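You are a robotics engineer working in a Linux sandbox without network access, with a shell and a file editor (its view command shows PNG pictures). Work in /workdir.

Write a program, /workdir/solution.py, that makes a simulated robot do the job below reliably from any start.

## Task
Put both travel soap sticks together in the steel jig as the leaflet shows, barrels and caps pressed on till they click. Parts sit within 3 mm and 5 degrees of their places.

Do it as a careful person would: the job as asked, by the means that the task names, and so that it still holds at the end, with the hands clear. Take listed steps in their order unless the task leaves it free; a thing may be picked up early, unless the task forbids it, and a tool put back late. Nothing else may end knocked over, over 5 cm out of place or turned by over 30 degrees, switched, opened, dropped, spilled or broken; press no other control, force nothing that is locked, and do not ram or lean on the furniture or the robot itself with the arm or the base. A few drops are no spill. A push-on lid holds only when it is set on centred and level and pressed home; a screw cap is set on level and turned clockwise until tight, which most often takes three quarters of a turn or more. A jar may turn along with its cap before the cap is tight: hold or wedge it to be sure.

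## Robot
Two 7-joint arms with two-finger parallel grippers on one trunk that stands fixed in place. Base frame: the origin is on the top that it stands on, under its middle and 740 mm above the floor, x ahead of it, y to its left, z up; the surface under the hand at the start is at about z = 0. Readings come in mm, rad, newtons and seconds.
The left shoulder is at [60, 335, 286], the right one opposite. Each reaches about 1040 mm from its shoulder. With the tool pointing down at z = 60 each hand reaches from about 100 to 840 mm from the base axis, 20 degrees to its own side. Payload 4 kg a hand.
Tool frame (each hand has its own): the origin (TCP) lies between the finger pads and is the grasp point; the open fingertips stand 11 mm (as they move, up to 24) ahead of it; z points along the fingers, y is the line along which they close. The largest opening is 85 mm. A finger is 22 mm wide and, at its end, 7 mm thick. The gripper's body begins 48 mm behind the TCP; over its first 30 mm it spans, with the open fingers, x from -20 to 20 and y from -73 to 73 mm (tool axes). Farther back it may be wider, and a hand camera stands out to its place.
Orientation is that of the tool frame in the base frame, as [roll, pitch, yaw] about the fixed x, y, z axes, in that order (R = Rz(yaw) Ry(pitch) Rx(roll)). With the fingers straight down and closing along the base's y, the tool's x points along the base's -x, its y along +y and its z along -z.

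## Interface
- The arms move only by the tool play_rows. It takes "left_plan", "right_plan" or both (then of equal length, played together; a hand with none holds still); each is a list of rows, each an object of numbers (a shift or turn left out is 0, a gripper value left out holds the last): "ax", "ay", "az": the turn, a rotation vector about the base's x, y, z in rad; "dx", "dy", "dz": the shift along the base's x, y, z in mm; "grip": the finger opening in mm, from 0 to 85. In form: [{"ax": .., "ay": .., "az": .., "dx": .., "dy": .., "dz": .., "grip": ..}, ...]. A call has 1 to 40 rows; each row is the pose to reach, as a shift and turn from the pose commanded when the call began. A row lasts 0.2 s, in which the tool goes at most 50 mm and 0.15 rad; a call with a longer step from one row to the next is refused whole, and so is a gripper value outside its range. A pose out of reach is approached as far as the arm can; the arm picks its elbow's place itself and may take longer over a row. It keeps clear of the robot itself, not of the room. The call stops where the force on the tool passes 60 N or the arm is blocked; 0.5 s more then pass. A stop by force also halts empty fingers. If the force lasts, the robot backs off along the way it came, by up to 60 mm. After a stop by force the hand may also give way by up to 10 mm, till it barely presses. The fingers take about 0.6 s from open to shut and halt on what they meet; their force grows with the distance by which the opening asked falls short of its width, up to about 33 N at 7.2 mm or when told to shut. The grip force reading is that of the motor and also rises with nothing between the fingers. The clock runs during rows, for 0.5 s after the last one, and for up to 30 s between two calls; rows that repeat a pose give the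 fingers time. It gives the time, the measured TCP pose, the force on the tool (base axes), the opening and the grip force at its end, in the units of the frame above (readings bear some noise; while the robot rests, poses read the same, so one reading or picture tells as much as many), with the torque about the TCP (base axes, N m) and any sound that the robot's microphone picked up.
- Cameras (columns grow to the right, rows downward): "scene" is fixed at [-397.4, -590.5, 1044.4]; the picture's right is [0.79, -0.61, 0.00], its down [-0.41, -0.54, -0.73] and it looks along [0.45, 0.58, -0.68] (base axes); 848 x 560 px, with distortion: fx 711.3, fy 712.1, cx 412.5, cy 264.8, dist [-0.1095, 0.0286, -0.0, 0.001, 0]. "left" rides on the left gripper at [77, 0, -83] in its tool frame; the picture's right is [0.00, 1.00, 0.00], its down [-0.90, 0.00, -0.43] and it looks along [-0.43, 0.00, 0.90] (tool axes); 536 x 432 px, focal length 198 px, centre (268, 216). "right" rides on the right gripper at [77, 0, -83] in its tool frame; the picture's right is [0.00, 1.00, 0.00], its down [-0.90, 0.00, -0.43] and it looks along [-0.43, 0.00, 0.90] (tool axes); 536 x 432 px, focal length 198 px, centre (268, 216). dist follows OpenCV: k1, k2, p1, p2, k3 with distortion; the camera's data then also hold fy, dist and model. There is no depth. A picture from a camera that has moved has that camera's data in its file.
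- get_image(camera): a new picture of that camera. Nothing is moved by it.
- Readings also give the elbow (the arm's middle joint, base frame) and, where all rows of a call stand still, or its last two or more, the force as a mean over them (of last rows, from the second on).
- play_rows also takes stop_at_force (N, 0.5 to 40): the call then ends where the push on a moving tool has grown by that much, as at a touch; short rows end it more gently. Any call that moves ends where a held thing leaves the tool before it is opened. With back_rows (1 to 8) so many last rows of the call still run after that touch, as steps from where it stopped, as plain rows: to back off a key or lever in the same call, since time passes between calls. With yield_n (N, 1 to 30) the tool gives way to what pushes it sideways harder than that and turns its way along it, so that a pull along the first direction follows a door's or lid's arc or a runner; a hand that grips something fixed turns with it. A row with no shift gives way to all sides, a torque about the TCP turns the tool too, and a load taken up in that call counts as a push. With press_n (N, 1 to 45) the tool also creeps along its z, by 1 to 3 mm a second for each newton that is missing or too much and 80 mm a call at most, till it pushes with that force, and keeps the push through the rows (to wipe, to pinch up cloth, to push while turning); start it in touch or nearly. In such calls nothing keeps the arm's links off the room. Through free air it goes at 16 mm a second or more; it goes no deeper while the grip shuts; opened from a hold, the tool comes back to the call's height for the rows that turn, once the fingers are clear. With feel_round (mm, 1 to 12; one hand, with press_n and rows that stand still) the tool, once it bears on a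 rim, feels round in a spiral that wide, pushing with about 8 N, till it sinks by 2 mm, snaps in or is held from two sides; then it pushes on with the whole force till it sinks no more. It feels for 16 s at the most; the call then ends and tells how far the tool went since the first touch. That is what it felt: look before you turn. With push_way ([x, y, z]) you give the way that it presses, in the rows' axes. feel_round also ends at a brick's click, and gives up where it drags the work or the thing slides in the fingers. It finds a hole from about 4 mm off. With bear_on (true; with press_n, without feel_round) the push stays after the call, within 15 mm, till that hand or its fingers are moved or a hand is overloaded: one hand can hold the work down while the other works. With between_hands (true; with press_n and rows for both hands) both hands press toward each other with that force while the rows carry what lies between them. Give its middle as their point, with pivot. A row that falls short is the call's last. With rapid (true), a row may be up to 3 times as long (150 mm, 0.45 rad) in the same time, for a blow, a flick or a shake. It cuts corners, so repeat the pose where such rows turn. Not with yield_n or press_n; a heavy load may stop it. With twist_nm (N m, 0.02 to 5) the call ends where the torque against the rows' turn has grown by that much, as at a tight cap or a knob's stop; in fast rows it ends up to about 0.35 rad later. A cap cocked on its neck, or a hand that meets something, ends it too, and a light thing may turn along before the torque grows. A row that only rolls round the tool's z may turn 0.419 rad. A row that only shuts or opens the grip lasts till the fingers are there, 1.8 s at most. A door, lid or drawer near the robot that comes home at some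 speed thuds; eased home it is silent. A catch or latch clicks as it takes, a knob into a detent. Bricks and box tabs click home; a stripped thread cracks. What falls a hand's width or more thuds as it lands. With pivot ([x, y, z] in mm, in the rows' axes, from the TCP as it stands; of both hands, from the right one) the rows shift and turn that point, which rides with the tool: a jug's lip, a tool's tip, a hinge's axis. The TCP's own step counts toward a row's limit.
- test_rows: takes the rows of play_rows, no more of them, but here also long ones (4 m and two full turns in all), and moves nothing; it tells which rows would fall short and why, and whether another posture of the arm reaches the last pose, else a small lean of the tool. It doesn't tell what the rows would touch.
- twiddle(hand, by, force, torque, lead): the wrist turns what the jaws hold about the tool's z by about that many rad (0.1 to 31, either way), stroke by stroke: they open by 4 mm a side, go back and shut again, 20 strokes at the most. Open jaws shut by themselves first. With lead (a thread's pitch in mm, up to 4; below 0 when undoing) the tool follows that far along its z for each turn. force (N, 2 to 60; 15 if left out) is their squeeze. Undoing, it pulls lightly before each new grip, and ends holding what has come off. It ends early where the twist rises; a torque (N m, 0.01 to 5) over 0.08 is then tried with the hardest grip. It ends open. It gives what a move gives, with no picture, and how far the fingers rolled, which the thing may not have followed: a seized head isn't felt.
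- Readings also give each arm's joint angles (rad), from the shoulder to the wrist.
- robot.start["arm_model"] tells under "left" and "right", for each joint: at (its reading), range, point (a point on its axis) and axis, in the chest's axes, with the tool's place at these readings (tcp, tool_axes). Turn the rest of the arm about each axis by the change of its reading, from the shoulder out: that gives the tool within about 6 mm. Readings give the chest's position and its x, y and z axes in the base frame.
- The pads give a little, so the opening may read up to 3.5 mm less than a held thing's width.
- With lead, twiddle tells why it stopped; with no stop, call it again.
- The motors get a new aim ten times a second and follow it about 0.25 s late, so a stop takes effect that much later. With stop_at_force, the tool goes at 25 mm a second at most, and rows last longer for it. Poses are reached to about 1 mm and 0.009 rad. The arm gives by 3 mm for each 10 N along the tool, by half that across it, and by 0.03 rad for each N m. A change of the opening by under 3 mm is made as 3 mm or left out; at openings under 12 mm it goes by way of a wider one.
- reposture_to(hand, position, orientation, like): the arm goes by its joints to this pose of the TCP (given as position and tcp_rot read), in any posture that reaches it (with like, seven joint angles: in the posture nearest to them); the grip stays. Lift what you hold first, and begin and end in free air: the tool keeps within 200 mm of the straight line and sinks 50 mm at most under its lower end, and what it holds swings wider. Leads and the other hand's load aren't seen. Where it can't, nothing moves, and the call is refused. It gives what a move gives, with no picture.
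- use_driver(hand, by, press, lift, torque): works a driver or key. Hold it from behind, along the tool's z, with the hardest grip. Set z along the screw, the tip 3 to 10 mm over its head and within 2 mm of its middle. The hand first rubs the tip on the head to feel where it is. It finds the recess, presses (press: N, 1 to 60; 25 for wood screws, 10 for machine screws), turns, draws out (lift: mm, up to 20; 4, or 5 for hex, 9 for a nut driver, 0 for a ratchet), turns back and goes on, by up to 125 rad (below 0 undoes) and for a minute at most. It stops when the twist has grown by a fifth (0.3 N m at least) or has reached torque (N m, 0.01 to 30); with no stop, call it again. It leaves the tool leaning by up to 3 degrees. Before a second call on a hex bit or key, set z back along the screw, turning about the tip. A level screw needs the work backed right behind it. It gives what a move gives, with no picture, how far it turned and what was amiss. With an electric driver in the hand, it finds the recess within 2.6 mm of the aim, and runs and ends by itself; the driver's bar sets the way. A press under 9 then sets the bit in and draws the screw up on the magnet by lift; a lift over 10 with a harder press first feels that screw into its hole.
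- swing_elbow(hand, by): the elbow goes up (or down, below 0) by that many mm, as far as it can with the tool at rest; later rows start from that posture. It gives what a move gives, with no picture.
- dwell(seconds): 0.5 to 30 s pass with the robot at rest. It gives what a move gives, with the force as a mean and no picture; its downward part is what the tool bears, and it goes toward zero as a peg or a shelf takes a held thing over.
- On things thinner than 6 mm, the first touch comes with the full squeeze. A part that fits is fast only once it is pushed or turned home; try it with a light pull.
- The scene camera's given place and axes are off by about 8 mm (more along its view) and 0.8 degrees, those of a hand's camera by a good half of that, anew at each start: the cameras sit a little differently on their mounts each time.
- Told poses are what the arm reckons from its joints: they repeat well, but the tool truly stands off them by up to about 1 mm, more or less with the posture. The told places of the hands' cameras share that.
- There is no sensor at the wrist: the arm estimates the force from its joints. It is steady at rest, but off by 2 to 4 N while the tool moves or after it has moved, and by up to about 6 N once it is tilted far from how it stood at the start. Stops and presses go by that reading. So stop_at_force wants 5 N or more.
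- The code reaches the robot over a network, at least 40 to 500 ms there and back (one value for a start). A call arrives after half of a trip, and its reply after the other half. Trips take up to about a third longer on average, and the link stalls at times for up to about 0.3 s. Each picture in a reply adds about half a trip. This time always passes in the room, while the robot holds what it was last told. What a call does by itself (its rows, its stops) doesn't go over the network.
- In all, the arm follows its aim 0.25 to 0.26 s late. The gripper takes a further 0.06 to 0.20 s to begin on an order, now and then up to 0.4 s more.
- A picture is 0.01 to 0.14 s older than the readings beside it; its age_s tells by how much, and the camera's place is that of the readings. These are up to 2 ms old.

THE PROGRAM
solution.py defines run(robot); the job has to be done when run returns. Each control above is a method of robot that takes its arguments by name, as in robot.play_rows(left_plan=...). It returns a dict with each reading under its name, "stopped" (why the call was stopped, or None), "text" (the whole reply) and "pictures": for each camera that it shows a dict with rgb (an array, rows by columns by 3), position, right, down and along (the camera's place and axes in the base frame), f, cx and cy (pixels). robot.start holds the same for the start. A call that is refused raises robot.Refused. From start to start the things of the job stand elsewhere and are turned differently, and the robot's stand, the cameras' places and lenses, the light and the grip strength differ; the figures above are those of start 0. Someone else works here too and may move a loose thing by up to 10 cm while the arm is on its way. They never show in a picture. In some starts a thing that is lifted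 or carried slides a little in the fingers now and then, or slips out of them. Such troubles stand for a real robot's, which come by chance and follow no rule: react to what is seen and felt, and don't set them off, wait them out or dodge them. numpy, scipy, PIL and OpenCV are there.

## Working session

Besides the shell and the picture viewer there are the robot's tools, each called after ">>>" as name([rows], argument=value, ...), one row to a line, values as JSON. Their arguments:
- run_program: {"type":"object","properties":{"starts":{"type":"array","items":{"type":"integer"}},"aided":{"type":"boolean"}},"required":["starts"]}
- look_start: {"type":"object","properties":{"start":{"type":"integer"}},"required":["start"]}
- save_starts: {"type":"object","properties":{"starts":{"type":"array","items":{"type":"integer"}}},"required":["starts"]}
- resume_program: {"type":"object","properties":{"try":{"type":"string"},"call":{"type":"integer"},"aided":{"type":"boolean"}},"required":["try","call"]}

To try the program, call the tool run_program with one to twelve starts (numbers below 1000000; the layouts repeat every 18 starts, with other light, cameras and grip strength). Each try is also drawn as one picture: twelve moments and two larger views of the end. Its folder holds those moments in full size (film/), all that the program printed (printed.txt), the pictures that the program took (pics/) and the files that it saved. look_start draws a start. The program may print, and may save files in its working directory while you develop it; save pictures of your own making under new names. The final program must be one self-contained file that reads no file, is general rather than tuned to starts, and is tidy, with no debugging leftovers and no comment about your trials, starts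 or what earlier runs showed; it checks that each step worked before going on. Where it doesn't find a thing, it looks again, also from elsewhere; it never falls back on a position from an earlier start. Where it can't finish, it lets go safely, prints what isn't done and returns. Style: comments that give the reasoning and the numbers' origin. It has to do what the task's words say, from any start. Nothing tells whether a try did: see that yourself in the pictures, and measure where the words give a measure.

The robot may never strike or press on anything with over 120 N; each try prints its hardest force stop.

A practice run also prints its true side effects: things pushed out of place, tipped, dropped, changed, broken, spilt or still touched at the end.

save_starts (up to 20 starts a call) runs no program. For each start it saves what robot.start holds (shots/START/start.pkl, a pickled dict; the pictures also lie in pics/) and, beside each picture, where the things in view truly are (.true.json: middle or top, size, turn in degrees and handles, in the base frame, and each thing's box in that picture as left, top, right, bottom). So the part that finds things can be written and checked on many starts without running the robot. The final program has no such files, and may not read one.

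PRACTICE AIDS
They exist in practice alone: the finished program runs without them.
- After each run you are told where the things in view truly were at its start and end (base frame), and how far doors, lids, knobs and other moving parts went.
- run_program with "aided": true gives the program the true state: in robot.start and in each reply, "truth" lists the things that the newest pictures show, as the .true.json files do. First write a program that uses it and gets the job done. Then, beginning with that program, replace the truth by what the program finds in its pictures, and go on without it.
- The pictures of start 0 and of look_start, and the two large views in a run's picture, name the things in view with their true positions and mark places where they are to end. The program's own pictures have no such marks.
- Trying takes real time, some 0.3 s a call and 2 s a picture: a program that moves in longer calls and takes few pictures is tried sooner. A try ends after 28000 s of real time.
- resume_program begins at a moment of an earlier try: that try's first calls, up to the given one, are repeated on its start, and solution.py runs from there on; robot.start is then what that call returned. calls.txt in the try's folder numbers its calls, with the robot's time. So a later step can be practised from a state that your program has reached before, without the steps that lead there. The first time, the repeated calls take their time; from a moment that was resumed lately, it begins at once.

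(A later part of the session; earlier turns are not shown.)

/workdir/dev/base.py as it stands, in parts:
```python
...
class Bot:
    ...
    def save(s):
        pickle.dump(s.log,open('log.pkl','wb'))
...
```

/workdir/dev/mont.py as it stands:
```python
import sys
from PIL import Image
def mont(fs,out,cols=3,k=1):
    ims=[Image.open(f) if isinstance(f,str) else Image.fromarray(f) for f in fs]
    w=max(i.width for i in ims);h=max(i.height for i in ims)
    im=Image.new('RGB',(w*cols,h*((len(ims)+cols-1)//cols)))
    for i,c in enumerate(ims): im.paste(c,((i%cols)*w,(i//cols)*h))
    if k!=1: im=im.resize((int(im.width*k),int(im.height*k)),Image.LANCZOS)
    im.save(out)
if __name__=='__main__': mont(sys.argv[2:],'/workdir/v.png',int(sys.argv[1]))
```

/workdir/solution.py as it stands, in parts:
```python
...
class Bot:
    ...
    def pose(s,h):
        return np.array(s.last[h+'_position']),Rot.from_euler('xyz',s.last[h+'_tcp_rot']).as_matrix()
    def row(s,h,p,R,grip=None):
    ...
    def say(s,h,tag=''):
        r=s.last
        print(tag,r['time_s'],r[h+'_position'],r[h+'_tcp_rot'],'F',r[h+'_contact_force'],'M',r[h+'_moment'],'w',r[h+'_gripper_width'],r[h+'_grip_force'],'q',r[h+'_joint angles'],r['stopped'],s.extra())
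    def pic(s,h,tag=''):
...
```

>>> run_program(starts=[17], aided=true)

```text
start 17: the program ran to its end; ended at 46 s after 20 calls; force stops 0; side effects: none; picture: runs/008_start17/film.png
truly, at the start (base frame, mm): steel jig middle [328.0, -58.0, 10.0], turned -91.0 degrees; purple case foot middle [51.0, 123.0, 12.0], turned 75.0 degrees; purple soap stick middle [88.0, 250.0, 35.0], turned 82.0 degrees; green case foot middle [226.0, -18.0, 12.0], turned -56.0 degrees; green soap stick middle [182.0, 51.0, 35.0], turned 51.0 degrees; purple case barrel middle [208.0, 119.0, 30.0], turned -1.0 degrees; purple case cap middle [124.0, -164.0, 20.0], turned 149.0 degrees; green case barrel middle [151.0, -62.0, 30.0], turned -65.0 degrees; green case cap middle [239.0, 286.0, 20.0], turned 146.0 degrees; soap stick leaflet middle [498.0, 6.0, 133.0], turned -94.0 degrees
truly, at the end (base frame, mm): steel jig middle [328.0, -58.0, 10.0], turned -91.0 degrees; purple case foot middle [51.0, 123.0, 12.0], turned 75.0 degrees; purple soap stick middle [88.0, 250.0, 35.0], turned 82.0 degrees; green case foot middle [226.0, -18.0, 12.0], turned -56.0 degrees; green soap stick middle [182.0, 51.0, 35.0], turned 51.0 degrees; purple case barrel middle [208.0, 119.0, 30.0], turned -1.0 degrees; purple case cap middle [124.0, -164.0, 20.0], turned 149.0 degrees; green case barrel middle [151.0, -62.0, 30.0], turned -65.0 degrees; green case cap middle [239.0, 286.0, 20.0], turned 146.0 degrees; soap stick leaflet middle [498.0, 6.0, 133.0], turned -94.0 degrees
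 27.0 [300.2, -101.0, 330.9] [-3.129, -1.3, 1.559] F [-0.4, 0.7, -0.1] M [-0.21, -0.55, 0.18] w 85.2 0.0 q [-0.375, 0.258, -0.106, 2.409, -1.196, 1.428, 2.669] None []
```

```bash
cd /workdir; cat > dev/t.py <<'E'
import pickle,sys,numpy as np,cv2,glob
from scipy.spatial.transform import Rotation as Rot
sys.path.insert(0,'dev');from mont import mont
L=pickle.load(open(sorted(glob.glob('runs/*/log.pkl'))[-1],'rb'))
x=np.array([-4.09,4.43,3.0,-0.05,-0.15,0.77])
def cam(p):
    R=np.c_[p['right'],p['down'],p['along']];return p['position']+R@x[:3],R@Rot.from_rotvec(x[3:]/100).as_matrix()
def plane(i,o,e1,e2,w,h,k=3):
    C,R=cam(L[i]['pic']);a,b=np.meshgrid(np.arange(w[0]*k,w[1]*k)/k,np.arange(h[1]*k,h[0]*k,-1)/k)
    X=(np.array(o)+a[...,None]*e1+b[...,None]*e2-C)@R
    im=cv2.remap(L[i]['pic']['rgb'],(268+198*X[...,0]/X[...,2]).astype('f4'),(216+198*X[...,1]/X[...,2]).astype('f4'),cv2.INTER_CUBIC)
    im=(255*(im/255.)**.7).astype('u1')
    g=(np.abs(a/20-np.round(a/20))<1e-6)&(np.abs(b-np.round(b))<1e-6)|(np.abs(b/20-np.round(b/20))<1e-6)&(np.abs(a-np.round(a))<1e-6)
    im[g]=(255,0,0); im[(np.abs(a)<1e-6)|(np.abs(b)<1e-6)]=(0,0,255)
    return im
ex,ey,ez=np.eye(3)
mont([plane(i,L[i]['state']['left_position'],ex,ez,(-110,110),(-40,200)) for i in range(4)],'v.png',2)
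E
python3 dev/t.py
```

```text
(no output)
```

View /workdir/v.png

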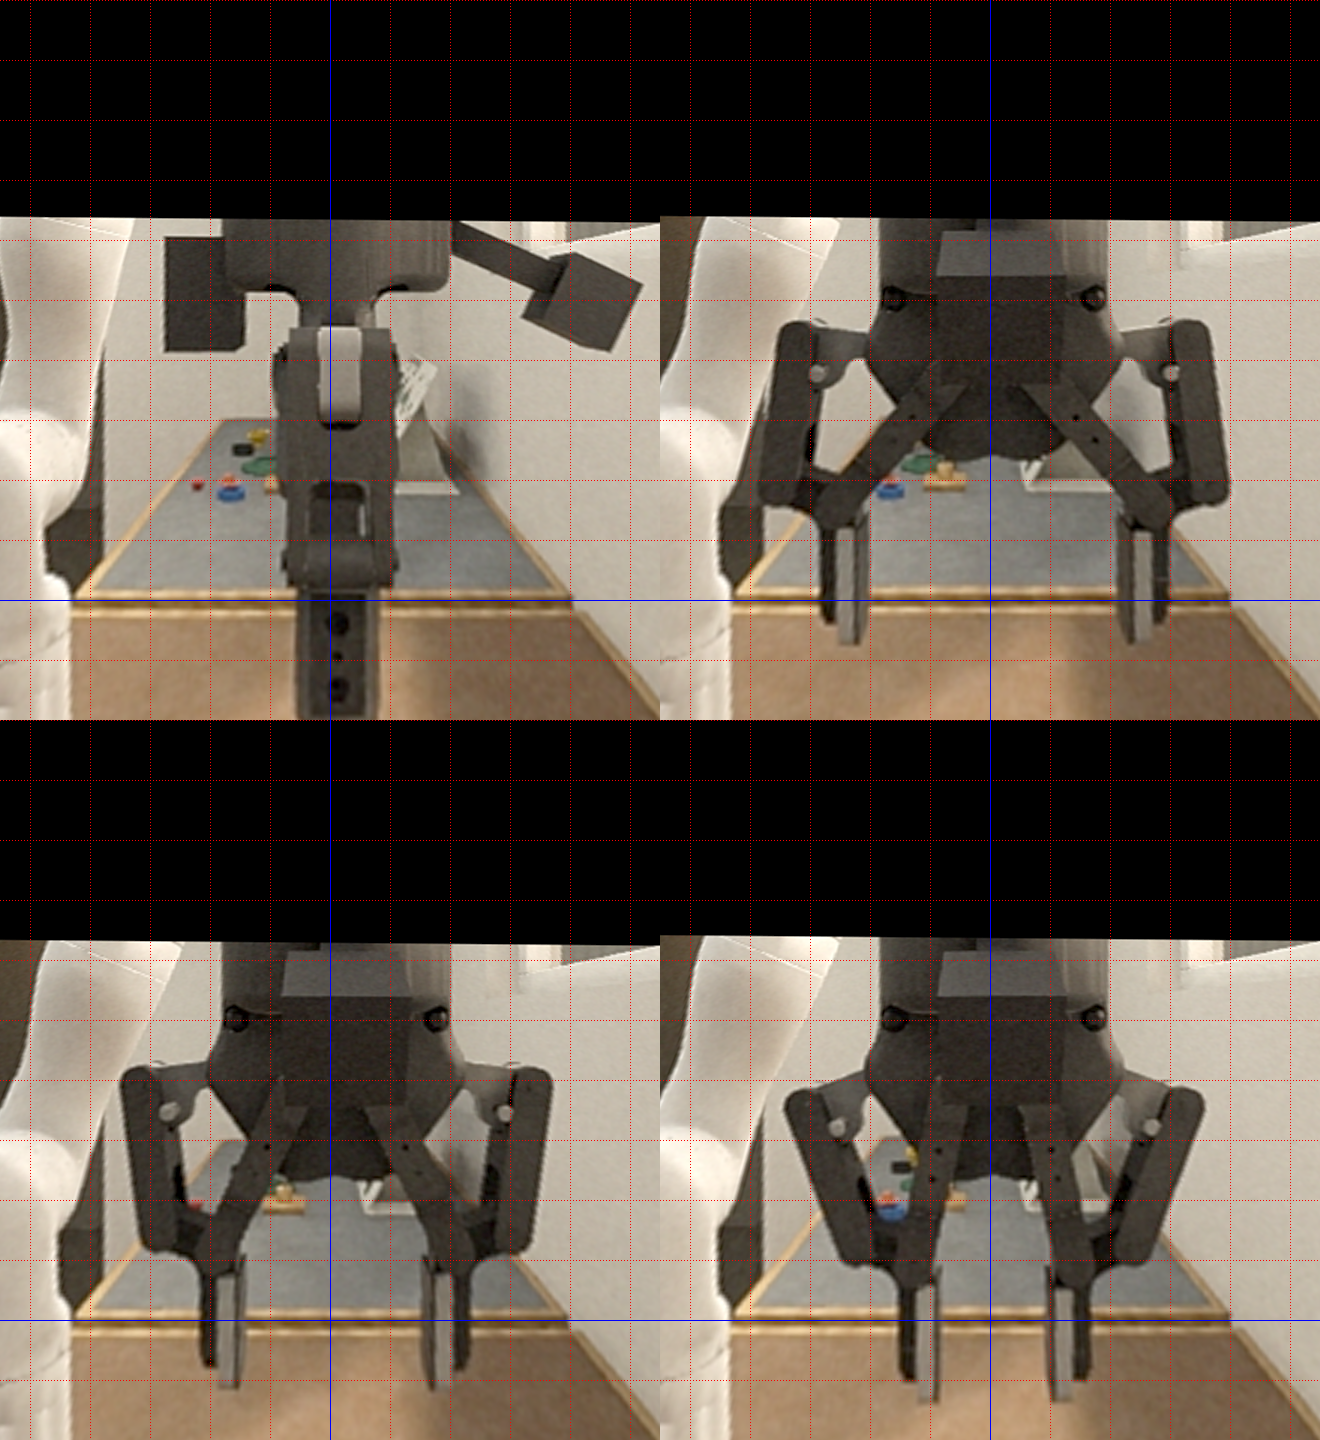

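```bash
cd /workdir
mkdir -p src; cat > src/00_head.py <<'E'
"""Put the two travel soap sticks together in the steel jig."""
from collections import namedtuple
from itertools import product

import cv2
import numpy as np
from scipy.ndimage import map_coordinates
from scipy.optimize import least_squares
from scipy.spatial.transform import Rotation

E
cat > src/10_geometry.py <<'E'
# ---------------------------------------------------------------------------
# Shapes (mm, rad). Overall sizes are the parts' own; steps, labels and the
# robot's outline were measured in calibrated close-up pictures.
# ---------------------------------------------------------------------------

UP = np.array([0.0, 0.0, 1.0])
SIDE = {"left": 1.0, "right": -1.0}
COLOURS = ("green", "purple")
KINDS = ("foot", "barrel", "stick", "cap")  # the leaflet's steps 2 to 5

CASE_RADIUS = {"green": 17.5, "purple": 22.5}
# A part is a stack of cylinders: (radius beyond the case's, bottom, top, coloured).
PROFILE = {
    "foot": [(-0.2, 0, 17, True), (-5.0, 17, 23, True)],
    "barrel": [(0, 0, 6, False), (0, 6, 36, True), (0, 36, 42, False), (-2.0, 42, 60, False)],
    "stick": [(-5.5, 0, 70, True)],
    "cap": [(0.5, 0, 40, True)],
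}
PLATE = np.array([200.0, 85.0, 14.0])
RING_TOP = 20.0
RING_WALL = 5.5
RING_OFFSET = {"green": 52.0, "purple": -52.0}  # along the plate, from its middle
SHEET = np.array([420.0, 297.0])  # the leaflet is A3 and stands 265 mm high
SHEET_LEAN = np.arccos(265.0 / 297.0)
SHOULDER = {hand: np.array([60.0, 330.0 * side, 286.0]) for hand, side in SIDE.items()}
WRIST_BEHIND_TCP = 310.0


def unit(v):
    return v / np.linalg.norm(v, axis=-1, keepdims=True)


def level(angle):
    """The horizontal unit vector at this bearing."""
    return np.array([np.cos(angle), np.sin(angle), 0.0])


def turn(rotvec):
    return Rotation.from_rotvec(rotvec).as_matrix()


def wrap(angle):
    return (angle + np.pi) % (2 * np.pi) - np.pi


def axes_along(axis):
    """Right-handed axes (as columns) whose third is the given one."""
    first = unit(np.cross(axis, np.eye(3)[np.argmin(np.abs(axis))]))
    return np.column_stack([first, np.cross(axis, first), axis])


class Box:
    """A solid given by its middle, its axes (columns) and its half sizes."""

    CORNERS = np.array(list(product((-1, 1), repeat=3)))

    def __init__(self, centre, axes, half, colour=None):
        self.centre = np.asarray(centre, float)
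        self.axes = axes
        self.half = np.asarray(half, float)
        self.colour = colour

    @classmethod
    def spanning(cls, xs, ys, zs):
        ends = np.array([xs, ys, zs], float)
        return cls(ends.mean(1), np.eye(3), np.ptp(ends, axis=1) / 2)

    def placed(self, origin, axes):
        return type(self)(origin + axes @ self.centre, axes @ self.axes, self.half, self.colour)

    def corners(self):
        return self.centre + (self.CORNERS * self.half) @ self.axes.T

    def beyond(self, local):
        return np.abs(local) - self.half

    def distance(self, points):
        """From each point to the surface; below zero inside."""
        beyond = self.beyond((points - self.centre) @ self.axes)
        return np.linalg.norm(np.maximum(beyond, 0), axis=-1) + np.minimum(beyond.max(-1), 0)

    def crossing(self, start, rays):
        a, b = (-self.half - start) / rays, (self.half - start) / rays
        return np.minimum(a, b).max(-1), np.maximum(a, b).min(-1)

    def hit(self, origin, rays):
        """How far along each ray the solid begins; infinite where the ray misses."""
        near, far = self.crossing((origin - self.centre) @ self.axes, rays @ self.axes + 1e-9)
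        return np.where((near < far) & (near > 0), near, np.inf)


class Cylinder(Box):
    """The cylinder that fills such a box along its third axis."""

    @classmethod
    def between(cls, start, end, radius, colour=None):
        start, end = np.asarray(start, float), np.asarray(end, float)
        half = (radius, radius, np.linalg.norm(end - start) / 2)
        return cls((start + end) / 2, axes_along(unit(end - start)), half, colour)

    def beyond(self, local):
        radial = np.hypot(local[..., 0], local[..., 1])
        return np.stack([radial, np.abs(local[..., 2])], -1) - self.half[1:]

    def crossing(self, start, rays):
        speed = rays[..., 0] ** 2 + rays[..., 1] ** 2
        middle = -(rays[..., :2] @ start[:2]) / speed
        chord = middle ** 2 - (start[:2] @ start[:2] - self.half[0] ** 2) / speed
        chord = np.sqrt(np.maximum(chord, 0))
        a, b = (-self.half[2] - start[2]) / rays[..., 2], (self.half[2] - start[2]) / rays[..., 2]
        return (np.maximum(middle - chord, np.minimum(a, b)),
                np.minimum(middle + chord, np.maximum(a, b)))


class Thing:
    """Something rigid: an origin in the middle of its underside, and its axes."""

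    def __init__(self, origin, axes):
        self.origin = np.asarray(origin, float)
        self.axes = axes

    def at(self, origin, axes=None):
        """The same thing somewhere else."""
        twin = object.__new__(type(self))
        twin.__dict__.update(self.__dict__)
        Thing.__init__(twin, origin, self.axes if axes is None else axes)
        return twin

    def placed(self, origin, axes):
        return self.at(origin + axes @ self.origin, axes @ self.axes)

    def solids(self):
        return [solid.placed(self.origin, self.axes) for solid in self.shape]


class Part(Thing):
    def __init__(self, colour, kind):
        super().__init__(np.zeros(3), np.eye(3))
        self.colour, self.kind, self.name = colour, kind, f"{colour} {kind}"
        self.shape = [Cylinder.between(low * UP, high * UP, CASE_RADIUS[colour] + extra,
                                       colour if coloured else None)
                      for extra, low, high, coloured in PROFILE[kind]]
        self.radius = self.shape[0].half[0]
        self.height = PROFILE[kind][-1][2]

    @property
    def axis(self):
        return self.axes[:, 2]

    @property
    def middle(self):
        return self.origin + self.axis * self.height / 2

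    def outline(self, eye):
        """Points and tangents of the lines where its colour may end, seen from eye."""
        points, tangents = [], []
        angles = np.linspace(0, 2 * np.pi, 48, endpoint=False)
        spokes = np.column_stack([np.cos(angles), np.sin(angles), 0 * angles])
        for solid in self.solids():
            if solid.colour:
                radius, _, half = solid.half
                local = [(radius * spokes + end * UP, np.cross(UP, spokes)) for end in (-half, half)]
                x, y, _ = (eye - solid.centre) @ solid.axes
                heights = np.linspace(-half, half, int(half) + 2)[1:-1, None]
                if np.hypot(x, y) > radius:
                    for side in (-1, 1):
                        limb = level(np.arctan2(y, x) + side * np.arccos(radius / np.hypot(x, y)))
                        local.append((radius * limb + heights * UP, UP + 0 * heights))
                points += [solid.centre + p @ solid.axes.T for p, _ in local]
                tangents += [t @ solid.axes.T for _, t in local]
        return np.vstack(points), np.vstack(tangents)


class Jig(Thing):
    name, colour = "jig", "grey"
    shape = [Box(PLATE[2] / 2 * UP, np.eye(3), PLATE / 2)] + [
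        Cylinder.between((x, 0, PLATE[2]), (x, 0, RING_TOP), CASE_RADIUS[c] + RING_WALL, "grey")
        for c, x in RING_OFFSET.items()
    ] + [Box(PLATE[2] * UP, np.eye(3), (*PLATE[:2] / 2, 0.01), "grey")]  # its sides mirror the table

    @property
    def middle(self):
        return self.origin + PLATE[2] * UP

    def ring(self, colour):
        return self.origin + RING_OFFSET[colour] * self.axes[:, 0]

    def outline(self, eye):
        corners = self.solids()[-1].corners()[[1, 3, 7, 5, 1]]
        sides = [np.linspace(a, b, int(np.linalg.norm(b - a) / 4))[1:-1]
                 for a, b in zip(corners, corners[1:])]
        return np.vstack(sides), np.vstack([unit(s[-1] - s[0]) + 0 * s for s in sides])


class Leaflet(Thing):
    """Its origin is the middle of the sheet's lower edge; it leans back along its x."""

    name = "leaflet"
    shape = [Box(SHEET[1] / 2 * UP, np.eye(3), (2, *SHEET / 2)).placed(
                 np.zeros(3), turn([0, SHEET_LEAN, 0])),
             Box.spanning((130, 195), (-210, 210), (0, 265))]  # the prop behind the sheet


# What stands fixed of the robot: the pole with its base and bracket, and the arms' columns.
TRUNK = [Cylinder.between((0, 0, 0), (0, 0, 48), 51),
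         Box.spanning((-36, 36), (-36, 36), (48, 86)),
         Box.spanning((-120, 71), (-26, 26), (86, 102)),
         Cylinder.between((-9, 0, 100), (-184, 0, 800), 18)]
for _x, _y, _ in SHOULDER.values():
    TRUNK += [Cylinder.between((_x, _y, 0), (_x, _y, 210), 48),
              Box.spanning((_x - 72, _x), (_y - 36, _y + 36), (0, 110)),
              Cylinder.between((_x, _y, 210), (_x, _y, 345), 68)]


def fingertip(opening):
    """How far the tips stand ahead of the TCP: 11 mm when open, and they swing on 57 mm links."""
    return np.sqrt(57.15 ** 2 - (opening / 2 - 4.9) ** 2) - 32.0


def hand_shape(opening):
    """The gripper and the wrist as solids in the tool's frame."""
    tip, inner = fingertip(opening), opening / 2
    shape = [Box.spanning((-20, 20), (-70, 70), (-100, -48)),  # palm and outer links
             Box.spanning((-55, -30), (-22, 22), (-121, -84)),  # box opposite the camera
             Box.spanning((40, 75), (-46, 46), (-170, -132)),  # the wrist's own sensor head
             Cylinder.between(-100 * UP, -140 * UP, 39),
             Cylinder.between(-140 * UP, -(WRIST_BEHIND_TCP + 45) * UP, 47)]
    for s in (-1, 1):
        shape += [Box.spanning((-11, 11), (s * inner, s * (inner + 7.5)), (tip - 7, tip)),
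                  Box.spanning((-11, 11), (s * inner, s * (inner + 14)), (tip - 40, tip - 7)),
                  Box.spanning((-19, 19), (s * inner, s * (inner + 35)), (-48, tip - 40))]
    return shape


CAMERA_BODY = Box.spanning((58, 97), (-14, 14), (-116, -83))


E
cat > src/20_vision.py <<'E'
# ---------------------------------------------------------------------------
# Measuring in the hand cameras' pictures
# ---------------------------------------------------------------------------

# How far a hand camera may be off what is told: shift (mm), turn (rad), focal length (share).
MOUNT_DOUBT = np.array([5.0, 5.0, 5.0, 0.008, 0.008, 0.008, 0.01])


def colour_maps(rgb):
    """Per colour, a picture that is above zero where that colour shows.

    Ratios between channels do not change with shade. The table is brown, so both of
    its ratios lie well below those of grey."""
    red, green, blue = np.log(cv2.GaussianBlur(rgb, (0, 0), 0.6) + 8).transpose(2, 0, 1)
    return {"green": np.minimum(green - red - 0.06, green - blue - 0.06),
            "purple": np.minimum(blue - green - 0.12, red - green + 0.02),
            "grey": blue - red + 0.45}


class View:
    """One picture, with the camera's mount error (shared, and refined in place)."""

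    def __init__(self, picture, mount, screens):
        self.rgb = picture["rgb"].astype(np.float32)
        self.maps = colour_maps(self.rgb)
        self.size = np.array(self.rgb.shape[1::-1])
        self.told_eye = np.array(picture["position"], float)
        self.told_axes = np.column_stack([picture[k] for k in ("right", "down", "along")])
        self.told_focal = picture["f"]
        self.centre = np.array([picture["cx"], picture["cy"]])
        self.mount = mount
        self.screens = screens  # solids of the robot that hide what is behind them

    def camera(self, mount=None):
        mount = self.mount if mount is None else mount
        return (self.told_eye + self.told_axes @ mount[:3], self.told_axes @ turn(mount[3:6]),
                self.told_focal * (1 + mount[6]))

    @property
    def eye(self):
        return self.camera()[0]

    def project(self, points, mount=None):
        eye, axes, focal = self.camera(mount)
        local = (points - eye) @ axes
        return self.centre + focal * local[..., :2] / np.maximum(local[..., 2:], 1.0)

    def rays(self, pixels):
        _, axes, focal = self.camera()
        return unit((pixels - self.centre) / focal @ axes[:, :2].T + axes[:, 2])

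    def on_level(self, pixels, height):
        """The points at this height that the pixels show."""
        eye, rays = self.eye, self.rays(pixels)
        return eye + rays * (height - eye[2]) / np.minimum(rays[..., 2:], -1e-3)

    def shows(self, pixels, border=0):
        return np.all((pixels >= border) & (pixels <= self.size - 1 - border), axis=-1)

    def cast(self, pixels, solids):
        """For each pixel, the index of the nearest solid (-1 for none) and its distance."""
        eye, rays = self.eye, self.rays(pixels)
        index, depth = np.full(rays.shape[:-1], -1), np.full(rays.shape[:-1], np.inf)
        if rays.size:
            # Solids wholly outside the cone round these rays need no closer look.
            sight = unit(rays.reshape(-1, 3).mean(0))
            spread = np.arccos(min((rays @ sight).min(), 1.0))
            for i, solid in enumerate(solids):
                way = solid.centre - eye
                far, size = np.linalg.norm(way), np.linalg.norm(solid.half)
                if far <= size or np.arccos(way @ sight / far * 0.999999) < spread + np.arcsin(size / far):
                    hit = solid.hit(eye, rays)
                    index[hit < depth] = i
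                    depth = np.minimum(depth, hit)
        return index, depth


def sample(image, pixels):
    return map_coordinates(image, [pixels[..., 1], pixels[..., 0]], order=1, mode="nearest")


Edges = namedtuple("Edges", "view local pixels normals expected")


def find_edges(view, thing, others, reach):
    """Where the thing's colour ends, within `reach` pixels of where it is expected to."""
    eye = view.eye
    points, tangents = thing.outline(eye)
    pixels = view.project(points)
    keep = view.shows(pixels, reach + 3)
    points, tangents, pixels = points[keep], tangents[keep], pixels[keep]
    normals = unit(view.project(points + 0.1 * tangents) - pixels + 1e-12)[:, ::-1] * (1, -1)

    # A line counts where the model has the thing's colour on just one side, and nothing in front.
    own = thing.solids()
    solids = own + [s for other in others for s in other.solids()] + view.screens
    steps = np.array([-2.0, -0.3, 0.3, 2.0])
    index, depth = view.cast(pixels[:, None] + steps[:, None] * normals[:, None], solids)
    alike = np.array([s.colour == thing.colour for s in solids] + [False])[index]
    inside = alike & (index < len(own))
    hidden = (index >= len(own)) & (depth < np.linalg.norm(points - eye, axis=1)[:, None] - 4)
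    outside = ~alike & ~hidden
    facing = (inside[:, :2].all(1) & outside[:, 2:].all(1)).astype(int)
    facing -= inside[:, 2:].all(1) & outside[:, :2].all(1)
    keep = facing != 0
    points, pixels, normals = points[keep], pixels[keep], (normals * facing[:, None])[keep]

    # Roughly: the steepest fall of the colour on the way out, with that colour just inside.
    steps = np.arange(-reach - 1.5, reach + 1.75, 0.5)
    profile = sample(view.maps[thing.colour], pixels[:, None] + steps[:, None] * normals[:, None])
    inner, outer = profile[:, :-6], profile[:, 6:]
    fall = np.where((inner > 0) & (outer < inner / 2), profile[:, 1:-5] - profile[:, 5:-1], 0)
    pixels = pixels + steps[3:-3][fall.argmax(1), None] * normals
    found = fall.max(1) > 0.08

    # Finely: blur mixes the two sides' colours, so the edge is where the mix is half and half.
    steps = np.linspace(-2, 2, 17)
    for _ in range(2):
        line = pixels[:, None] + steps[:, None] * normals[:, None]
        rgb = np.stack([sample(view.rgb[..., c], line) for c in range(3)], -1) ** GAMMA
        within, beyond = rgb[:, :3].mean(1), rgb[:, -3:].mean(1)
        contrast = within - beyond
        # Mere brightness of the background counts little, as shadows gather round things.
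        shade = unit(beyond + 1)
        weights = contrast - SHADE * shade * np.sum(contrast * shade, 1, keepdims=True)
        mix = np.einsum("nsc,nc->ns", rgb - beyond[:, None], weights)
        mix /= np.sum(contrast * weights, 1, keepdims=True) + 1e-6
        pixels = pixels + (np.clip(mix[:, 2:-2], 0, 1).mean(1, keepdims=True) - 0.5) * 3.25 * normals
    local = (points - thing.origin) @ thing.axes
    return Edges(view, local[found], pixels[found], normals[found], len(found))

GAMMA=1.0
SHADE=0.9

def misfit(edges, thing, mount=None):
    """By how many pixels each edge lies outside the model's."""
    model = edges.view.project(thing.origin + edges.local @ thing.axes.T, mount)
    return np.sum((edges.pixels - model) * edges.normals, 1)


E
cat > build.sh <<'E'
#!/bin/bash
cd /workdir; cat src/*.py > dev/sol.py; cat dev/sol.py "$@" > solution.py
E
chmod +x build.sh; ./build.sh
cat > dev/util.py <<'E'
import sys,pickle,glob,numpy as np,cv2
sys.path.insert(0,'/workdir/dev')
import sol; from sol import *; from mont import mont
np.set_printoptions(suppress=True,precision=2,linewidth=200)
def short(n): return n.replace(' case','').replace(' soap','').replace('steel ','')
def things_of(truth):
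    T={}
    for t in truth:
        n=short(t['name']);c=np.array(t['centre'])
        if n=='jig':T[n]=Jig([c[0],c[1],0],turn([0,0,np.radians(t['yaw'])]))
        elif n.split()[0] in COLOURS: T[n]=Part(*n.split()).at([c[0],c[1],t['foot_top_z'][0]])
    return T
def view_of(l,mount):
    s=l['state'];h=l['cam'];p=np.array(s[h+'_position']);R=Rotation.from_euler('xyz',s[h+'_tcp_rot']).as_matrix()
    v=View(l['pic'],mount,TRUNK+[b.placed(p,R) for b in hand_shape(s[h+'_gripper_width'])]);v.tcp=p;v.R=R;return v
def draw(view,items,centre=None,k=3,size=420):
    c=view.project(centre) if centre is not None else view.size/2
    sz=(size,size) if centre is not None else tuple(int(a) for a in view.size*k)
    M=np.array([[k,0,sz[0]/2-k*c[0]],[0,k,sz[1]/2-k*c[1]]])
    im=cv2.warpAffine(view.rgb.clip(0,255).astype('u1'),M,sz,flags=cv2.INTER_CUBIC)
    for e,t in items:
        for P,col in((e.pixels,(255,255,0)),(view.project(t.origin+e.local@t.axes.T),(255,0,0))):
            for q in P@M[:,:2].T+M[:,2]: cv2.circle(im,(int(round(q[0])),int(round(q[1]))),1,col,-1)
    return im
E
cat > dev/t.py <<'E'
from util import *
import json
# colour statistics
rows={}
for d in sorted(glob.glob('shots/*')):
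    s=pickle.load(open(d+'/start.pkl','rb'))
    for h in SIDE:
        T=things_of(json.load(open(f'{d}/pics/000_{h}.true.json'))['things'])
        v=view_of(dict(state=s,cam=h,pic=s['pictures'][h]),np.zeros(7))
        lg=np.log(v.rgb+8)
        def ab(P):
            P=P[v.shows(P)]
            if len(P)==0:return None
            c=np.stack([sample(lg[...,k],P) for k in range(3)],1);return np.median(np.c_[c[:,1]-c[:,0],c[:,2]-c[:,1],np.exp(c[:,1])],0)
        tb=ab(v.project(np.array([[x,y,0.] for x in range(100,340,10) for y in range(-600,600,20)])))
        if tb is not None: rows.setdefault('table',[]).append(tb)
        rows.setdefault('palm',[]).append(ab(np.array([[x,y] for x in range(230,300,3) for y in range(400,430,3)],float)))
        for n,t in T.items():
            U=np.stack(np.meshgrid(*[np.arange(-30,30.)]*2),-1).reshape(-1,2)+v.project(t.middle)
            S=t.solids();i,_=v.cast(U,S+v.screens);m=np.array([bool(x.colour) for x in S+v.screens]+[False])[i]
            if (m&v.shows(U)).sum()>.8*m.sum()>50 and 'barrel' not in n: rows.setdefault(n,[]).append(ab(U[m]))
for n,r in sorted(rows.items()):
    r=np.array(r);print(n,len(r),r.min(0),np.median(r,0),r.max(0))
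E
python3 dev/t.py
```

```text
green cap 19 [ 0.4  -0.45 82.51] [  0.61  -0.37 144.51] [  0.79  -0.27 218.82]
green foot 15 [ 0.39 -0.49 98.65] [  0.58  -0.37 125.42] [  0.75  -0.17 148.99]
green stick 10 [  0.04  -0.29 113.07] [  0.16  -0.26 129.33] [  0.24  -0.19 186.89]
jig 13 [ -0.07  -0.11 111.93] [ -0.02  -0.02 215.3 ] [  0.02   0.04 253.  ]
palm 52 [-0.17 -0.18 22.  ] [-0.07 -0.09 33.5 ] [ 0.    0.05 67.  ]
purple cap 16 [-0.34  0.46 80.62] [ -0.29   0.54 104.53] [ -0.22   0.64 154.46]
purple foot 8 [-0.35  0.36 72.02] [-0.28  0.57 89.91] [ -0.19   0.65 157.4 ]
purple stick 11 [-0.27  0.19 94.11] [ -0.2    0.28 130.4 ] [ -0.17   0.34 162.5 ]
table 51 [-0.27 -0.34 84.54] [ -0.21  -0.24 112.51] [ -0.16  -0.15 170.17]
```

```bash
cd /workdir; cat > dev/t.py <<'E'
from util import *
for f in ('003_start2','005_start17'):
  L=pickle.load(open(f'runs/{f}/log.pkl','rb'))
  for l in L[1:17:2]:
    v=view_of(l,np.zeros(7));T=things_of(l['truth']);lg=np.log(v.rgb+8)
    U=np.stack(np.meshgrid(np.arange(0,536,6.),np.arange(0,432,6.)),-1).reshape(-1,2)
    J=T['jig'].solids() if 'jig' in T else []
    i,_=v.cast(U,J+v.screens);X=v.on_level(U,0)
    c=np.stack([sample(lg[...,k],U) for k in range(3)],1);c=np.c_[c[:,1]-c[:,0],c[:,2]-c[:,1],c[:,2]-c[:,0]]
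    t=(i<0)&(X[:,0]>-20)&(X[:,0]<330)&(abs(X[:,1])<550);j=(i>0)&(i<len(J))
    print(l['cam'],np.median(c[t],0),np.percentile(c[t,2],[10,90]),j.sum()>9 and np.percentile(c[j,2],[20,50,90]), v.rgb[405:,240:300].mean((0,1)))
E
python3 dev/t.py; python3 dev/mont.py 6 $(for i in 1 3 4 7 8 9 10 11 12 13 15 16; do echo shots/$i/pics/000_left.png; done); python3 -c "
from PIL import Image
i=Image.open('/workdir/v.png');i.resize((i.width//2,i.height//2),Image.LANCZOS).save('/workdir/v.png')"
```

```text
left [-0.21 -0.27 -0.47] [-0.51 -0.33] [-0.06 -0.04  0.  ] [70.41 70.02 67.3 ]
left [-0.21 -0.26 -0.47] [-0.5  -0.24] [-0.01  0.02  0.04] [31.14 29.56 26.89]
left [-0.21 -0.26 -0.47] [-0.51 -0.42] [-0.02  0.02  0.04] [43.   41.05 37.44]
left [-0.21 -0.26 -0.47] [-0.52 -0.34] [-0.06 -0.04 -0.01] [69.33 67.69 63.42]
right [-0.24 -0.28 -0.52] [-0.56 -0.24] [-0.1  -0.07 -0.03] [70.81 67.73 63.44]
right [-0.23 -0.28 -0.51] [-0.54 -0.22] [-0.08 -0.02  0.  ] [35.52 32.83 29.93]
right [-0.24 -0.28 -0.51] [-0.55 -0.46] [-0.05 -0.02 -0.  ] [48.17 44.49 40.47]
right [-0.24 -0.28 -0.52] [-0.55 -0.34] [-0.1  -0.07 -0.02] [99.39 94.98 88.7 ]
right [-0.27 -0.36 -0.63] [-0.68 -0.56] [-0.24 -0.21 -0.18] [79.85 70.16 57.93]
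right [-0.27 -0.35 -0.62] [-0.67 -0.56] [-0.22 -0.2  -0.17] [39.29 36.42 31.24]
right [-0.26 -0.34 -0.6 ] [-0.65 -0.26] [-0.22 -0.17 -0.07] [26.34 22.9  18.45]
right [-0.27 -0.35 -0.62] [-0.67 -0.2 ] [-0.23 -0.2  -0.09] [25.89 20.97 15.67]
right [-0.26 -0.34 -0.6 ] [-0.66 -0.25] [-0.24 -0.18 -0.07] [41.92 37.57 31.01]
right [-0.27 -0.35 -0.6 ] [-0.65  0.07] [-0.24 -0.19 -0.07] [16.57 13.3   8.72]
right [-0.27 -0.35 -0.62] [-0.68 -0.33] [-0.23 -0.21 -0.15] [39.63 33.73 26.62]
right [-0.27 -0.35 -0.61] [-0.67 -0.15] [-0.31 -0.19 -0.07] [16.59 11.59  7.12]
```

View /workdir/v.png

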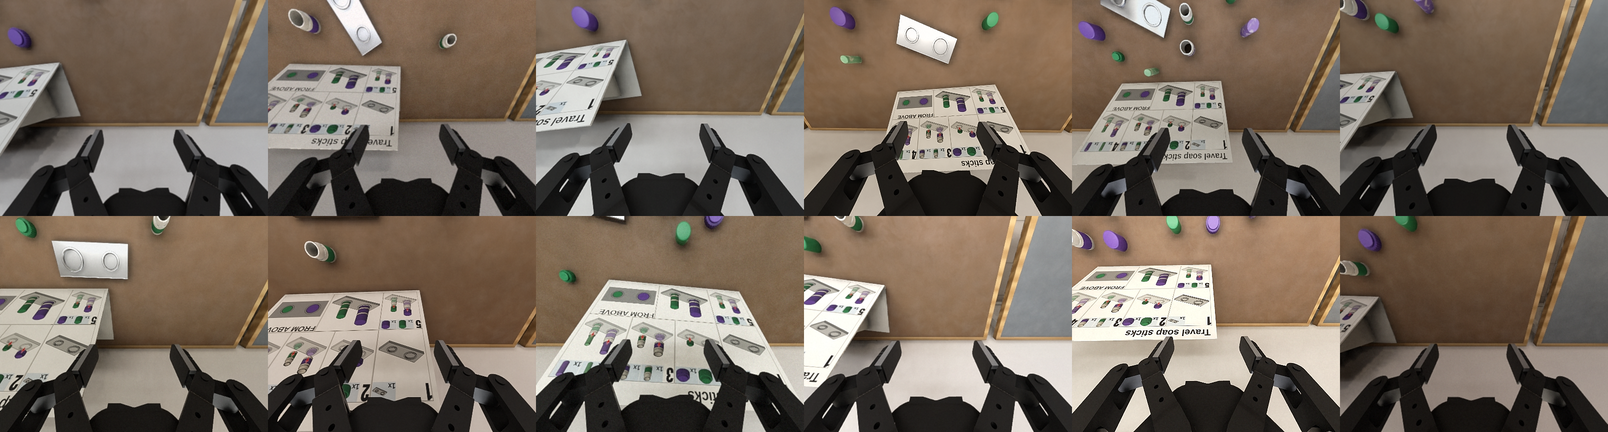

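```bash
cd /workdir; python3 - <<'E'
import re
s=open('src/20_vision.py').read()
a=s.index('def colour_maps');b=s.index('    def camera(self')
s=s[:a]+'''class Camera:
    """What is learnt about one hand's camera: its mount error and its colour cast."""

    def __init__(self):
        self.mount = np.zeros(7)
        self.cast = None


class View:
    """One picture of a hand camera."""

    def __init__(self, picture, camera, screens):
        self.rgb = picture["rgb"].astype(np.float32)
        self.size = np.array(self.rgb.shape[1::-1])
        self.told_eye = np.array(picture["position"], float)
        self.told_axes = np.column_stack([picture[k] for k in ("right", "down", "along")])
        self.told_focal = picture["f"]
        self.centre = np.array([picture["cx"], picture["cy"]])
        self.camera = camera
        self.screens = screens  # solids of the robot that hide what is behind them
        self.maps = self.colour_maps()

    def colour_maps(self):
        """Per colour, a picture that is above zero where that colour shows.

        Log ratios of the channels do not change with shade. The table, which fills most of
        a first view, gives the cast. Green against the mean of red and blue is zero for both
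        table and steel, 0.19 for green soap and -0.24 for purple soap; the plastics lie twice
        as far out. The limits are half way."""
        logs = np.log(cv2.GaussianBlur(self.rgb, (0, 0), 0.6) + 8)
        ratios = np.diff(logs, axis=2)
        if self.camera.cast is None:
            pixels = pixel_grid((0, 0), self.size, 4)
            bare = in_work_area(self.on_level(pixels, 0)) & (self.cast(pixels, self.screens)[0] < 0)
            self.camera.cast = np.median(ratios[::4, ::4][bare], axis=0) - TABLE_RATIOS
        over_red, over_green = (ratios - self.camera.cast).astype(np.float32).transpose(2, 0, 1)
        greenness = (over_red - over_green) / 2
        return {"green": np.minimum(greenness - 0.09, over_red),
                "purple": np.minimum(-greenness - 0.11, over_green - 0.05),
                "grey": over_red + over_green - TABLE_RATIOS.sum() / 2}

'''+s[b:]
s=s.replace('def camera(self','def optics(self').replace('self.camera()','self.optics()').replace('self.camera(mount)','self.optics(mount)').replace('mount = self.mount if','mount = self.camera.mount if')
s=s.replace('''0.008, 0.01])
''','''0.008, 0.01])
TABLE_RATIOS = np.array([-0.19, -0.22])  # log green/red and blue/green of the brown top in white light


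def in_work_area(points):
    """The stretch of table that is searched: from its near edge to well beyond both arms."""
    return (points[..., 0] > -130) & (points[..., 0] < 560) & (np.abs(points[..., 1]) < 640)


def pixel_grid(low, high, step=1):
    return np.stack(np.meshgrid(*[np.arange(a, b, step) for a, b in zip(low, high)]), -1).astype(float)
''')
open('src/20_vision.py','w').write(s)
E
./build.sh; cat > dev/dims.py <<'E'
from util import *
def run(L,show=None,freef=True):
    cam=Camera();cam.mount[:]=[-4.09,4.43,3.82,-0.0005,-0.0015,0.0077,0]
    V=[view_of(l,cam) for l in L];T={}
    for l in L:T.update(things_of(l['truth']))
    N=list(T)
    for it,reach in enumerate((5,3,2)):
        E=[(n,find_edges(v,T[n],[t for m,t in T.items() if m!=n],reach)) for v in V for n in N]
        E=[(n,e) for n,e in E if len(e.local)>15]
        keys=[];D=[]
        for n,e in E:
            d={}
            if n=='jig': d['jig z']=UP+0*e.local
            else:
                r=np.hypot(*e.local[:,:2].T);k=T[n].kind
                for ex,lo,hi,c in PROFILE[k]:
                    if not c: continue
                    m=abs(r-CASE_RADIUS[T[n].colour]-ex)<.01
                    if k=='foot' or k=='stick': d[f'{k} r{ex}']=m[:,None]*e.local*[1,1,0]/r[:,None]
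                    for z in (lo,hi):
                        if (k,z) not in(('foot',23),):d[f'{k} z{z}']=(abs(e.local[:,2]-z)<.01)[:,None]*UP
            D.append(d);keys+=[k for k in d if k not in keys]
        def un(x):
            return x[:7]*[1,1,1,.01,.01,.01,.01*freef],{n:T[n].at(T[n].origin+[*x[10+2*i:12+2*i],0],turn([0,0,x[7]/100*(n=='jig')])@T[n].axes) for i,n in enumerate(N)},dict(zip(keys,x[10+2*len(N):]))
        def res(x):
            m,t,dd=un(x)
            return np.concatenate([misfit(e._replace(local=e.local+sum(dd[k]*a for k,a in d.items())),t[n],m)-x[8+(n=='jig')] for (n,e),d in zip(E,D)]+[x[6:7]*1e-3])
        x=np.r_[cam.mount*[1,1,1,100,100,100,100],np.zeros(3+2*len(N)+len(keys))]
        o=least_squares(res,x,loss='cauchy',f_scale=.4,ftol=1e-4);m,T,dd=un(o.x);cam.mount[:]=m
    print('mount',o.x[:7],'bloom',o.x[8:10],'mad',np.median(abs(o.fun)).round(3));print({k:round(float(v),2) for k,v in dd.items()});print({n:t.origin[:2] for n,t in T.items()})
    if show: mont([draw(V[i],[(e,T[n]) for n,e in E if e.view is V[i]],T[c].middle,3.4) for i,c in show],'v.png',4)
    return cam,V,T
if __name__=='__main__':
  L=pickle.load(open('runs/005_start17/log.pkl','rb'))[:35]
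  for g,s in((1,.9),(2.2,.9),(1,0)):
    sol.GAMMA=g;sol.SHADE=s
    run(L,[(14,'green foot'),(15,'green foot'),(18,'green barrel'),(19,'green barrel'),(22,'green stick'),(30,'green cap'),(31,'green cap'),(5,'jig')] if (g,s)==(1,.9) else None)
E
time python3 dev/dims.py
```

```text
mount [-4.33  4.58  3.75 -0.19 -0.03  1.09  0.47] bloom [-0.17 -0.35] mad 0.273
{'jig z': -2.28, 'foot r-0.2': -0.0, 'foot z0': 0.15, 'foot z17': -1.35, 'foot r-5.0': -1.44, 'stick r-5.5': -0.07, 'stick z0': 0.77, 'stick z70': -1.83, 'barrel z6': 1.39, 'barrel z36': -2.87, 'cap z0': -0.6, 'cap z40': -1.79}
{'jig': array([329.16, -58.81]), 'purple foot': array([ 52.75, 122.99]), 'purple stick': array([ 89.37, 249.9 ]), 'green foot': array([227.35, -17.86]), 'green stick': array([183.43,  50.98]), 'purple barrel': array([208.86, 118.99]), 'purple cap': array([ 125.49, -163.35]), 'green barrel': array([152.43, -61.69]), 'green cap': array([240.32, 286.27])}
mount [-4.31  4.52  3.87 -0.21 -0.03  1.09  0.37] bloom [-0.08 -0.53] mad 0.276
{'jig z': -2.23, 'foot r-0.2': -0.1, 'foot z0': -0.15, 'foot z17': -1.36, 'foot r-5.0': -1.57, 'stick r-5.5': -0.19, 'stick z0': 0.82, 'stick z70': -2.02, 'barrel z6': 1.26, 'barrel z36': -2.56, 'cap z0': -0.83, 'cap z40': -2.0}
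{'jig': array([329.22, -58.85]), 'purple foot': array([ 52.82, 122.93]), 'purple stick': array([ 89.33, 250.01]), 'green foot': array([227.4 , -17.82]), 'green stick': array([183.4 ,  50.92]), 'purple barrel': array([208.9 , 118.97]), 'purple cap': array([ 125.3 , -163.49]), 'green barrel': array([152.53, -61.63]), 'green cap': array([240.36, 286.2 ])}
mount [-4.34  4.53  3.91 -0.19 -0.03  1.09  0.39] bloom [-0.16 -0.36] mad 0.289
{'jig z': -2.46, 'foot r-0.2': -0.01, 'foot z0': -0.06, 'foot z17': -1.43, 'foot r-5.0': -1.5, 'stick r-5.5': -0.09, 'stick z0': 0.76, 'stick z70': -1.98, 'barrel z6': 1.28, 'barrel z36': -2.96, 'cap z0': -0.73, 'cap z40': -1.87}
{'jig': array([329.17, -59.02]), 'purple foot': array([ 52.71, 122.93]), 'purple stick': array([ 89.38, 249.98]), 'green foot': array([227.36, -17.84]), 'green stick': array([183.45,  50.97]), 'purple barrel': array([208.8, 119. ]), 'purple cap': array([ 125.37, -163.41]), 'green barrel': array([152.42, -61.68]), 'green cap': array([240.26, 286.22])}
real	0m47.242s
user	0m59.558s
sys	0m0.710s
```

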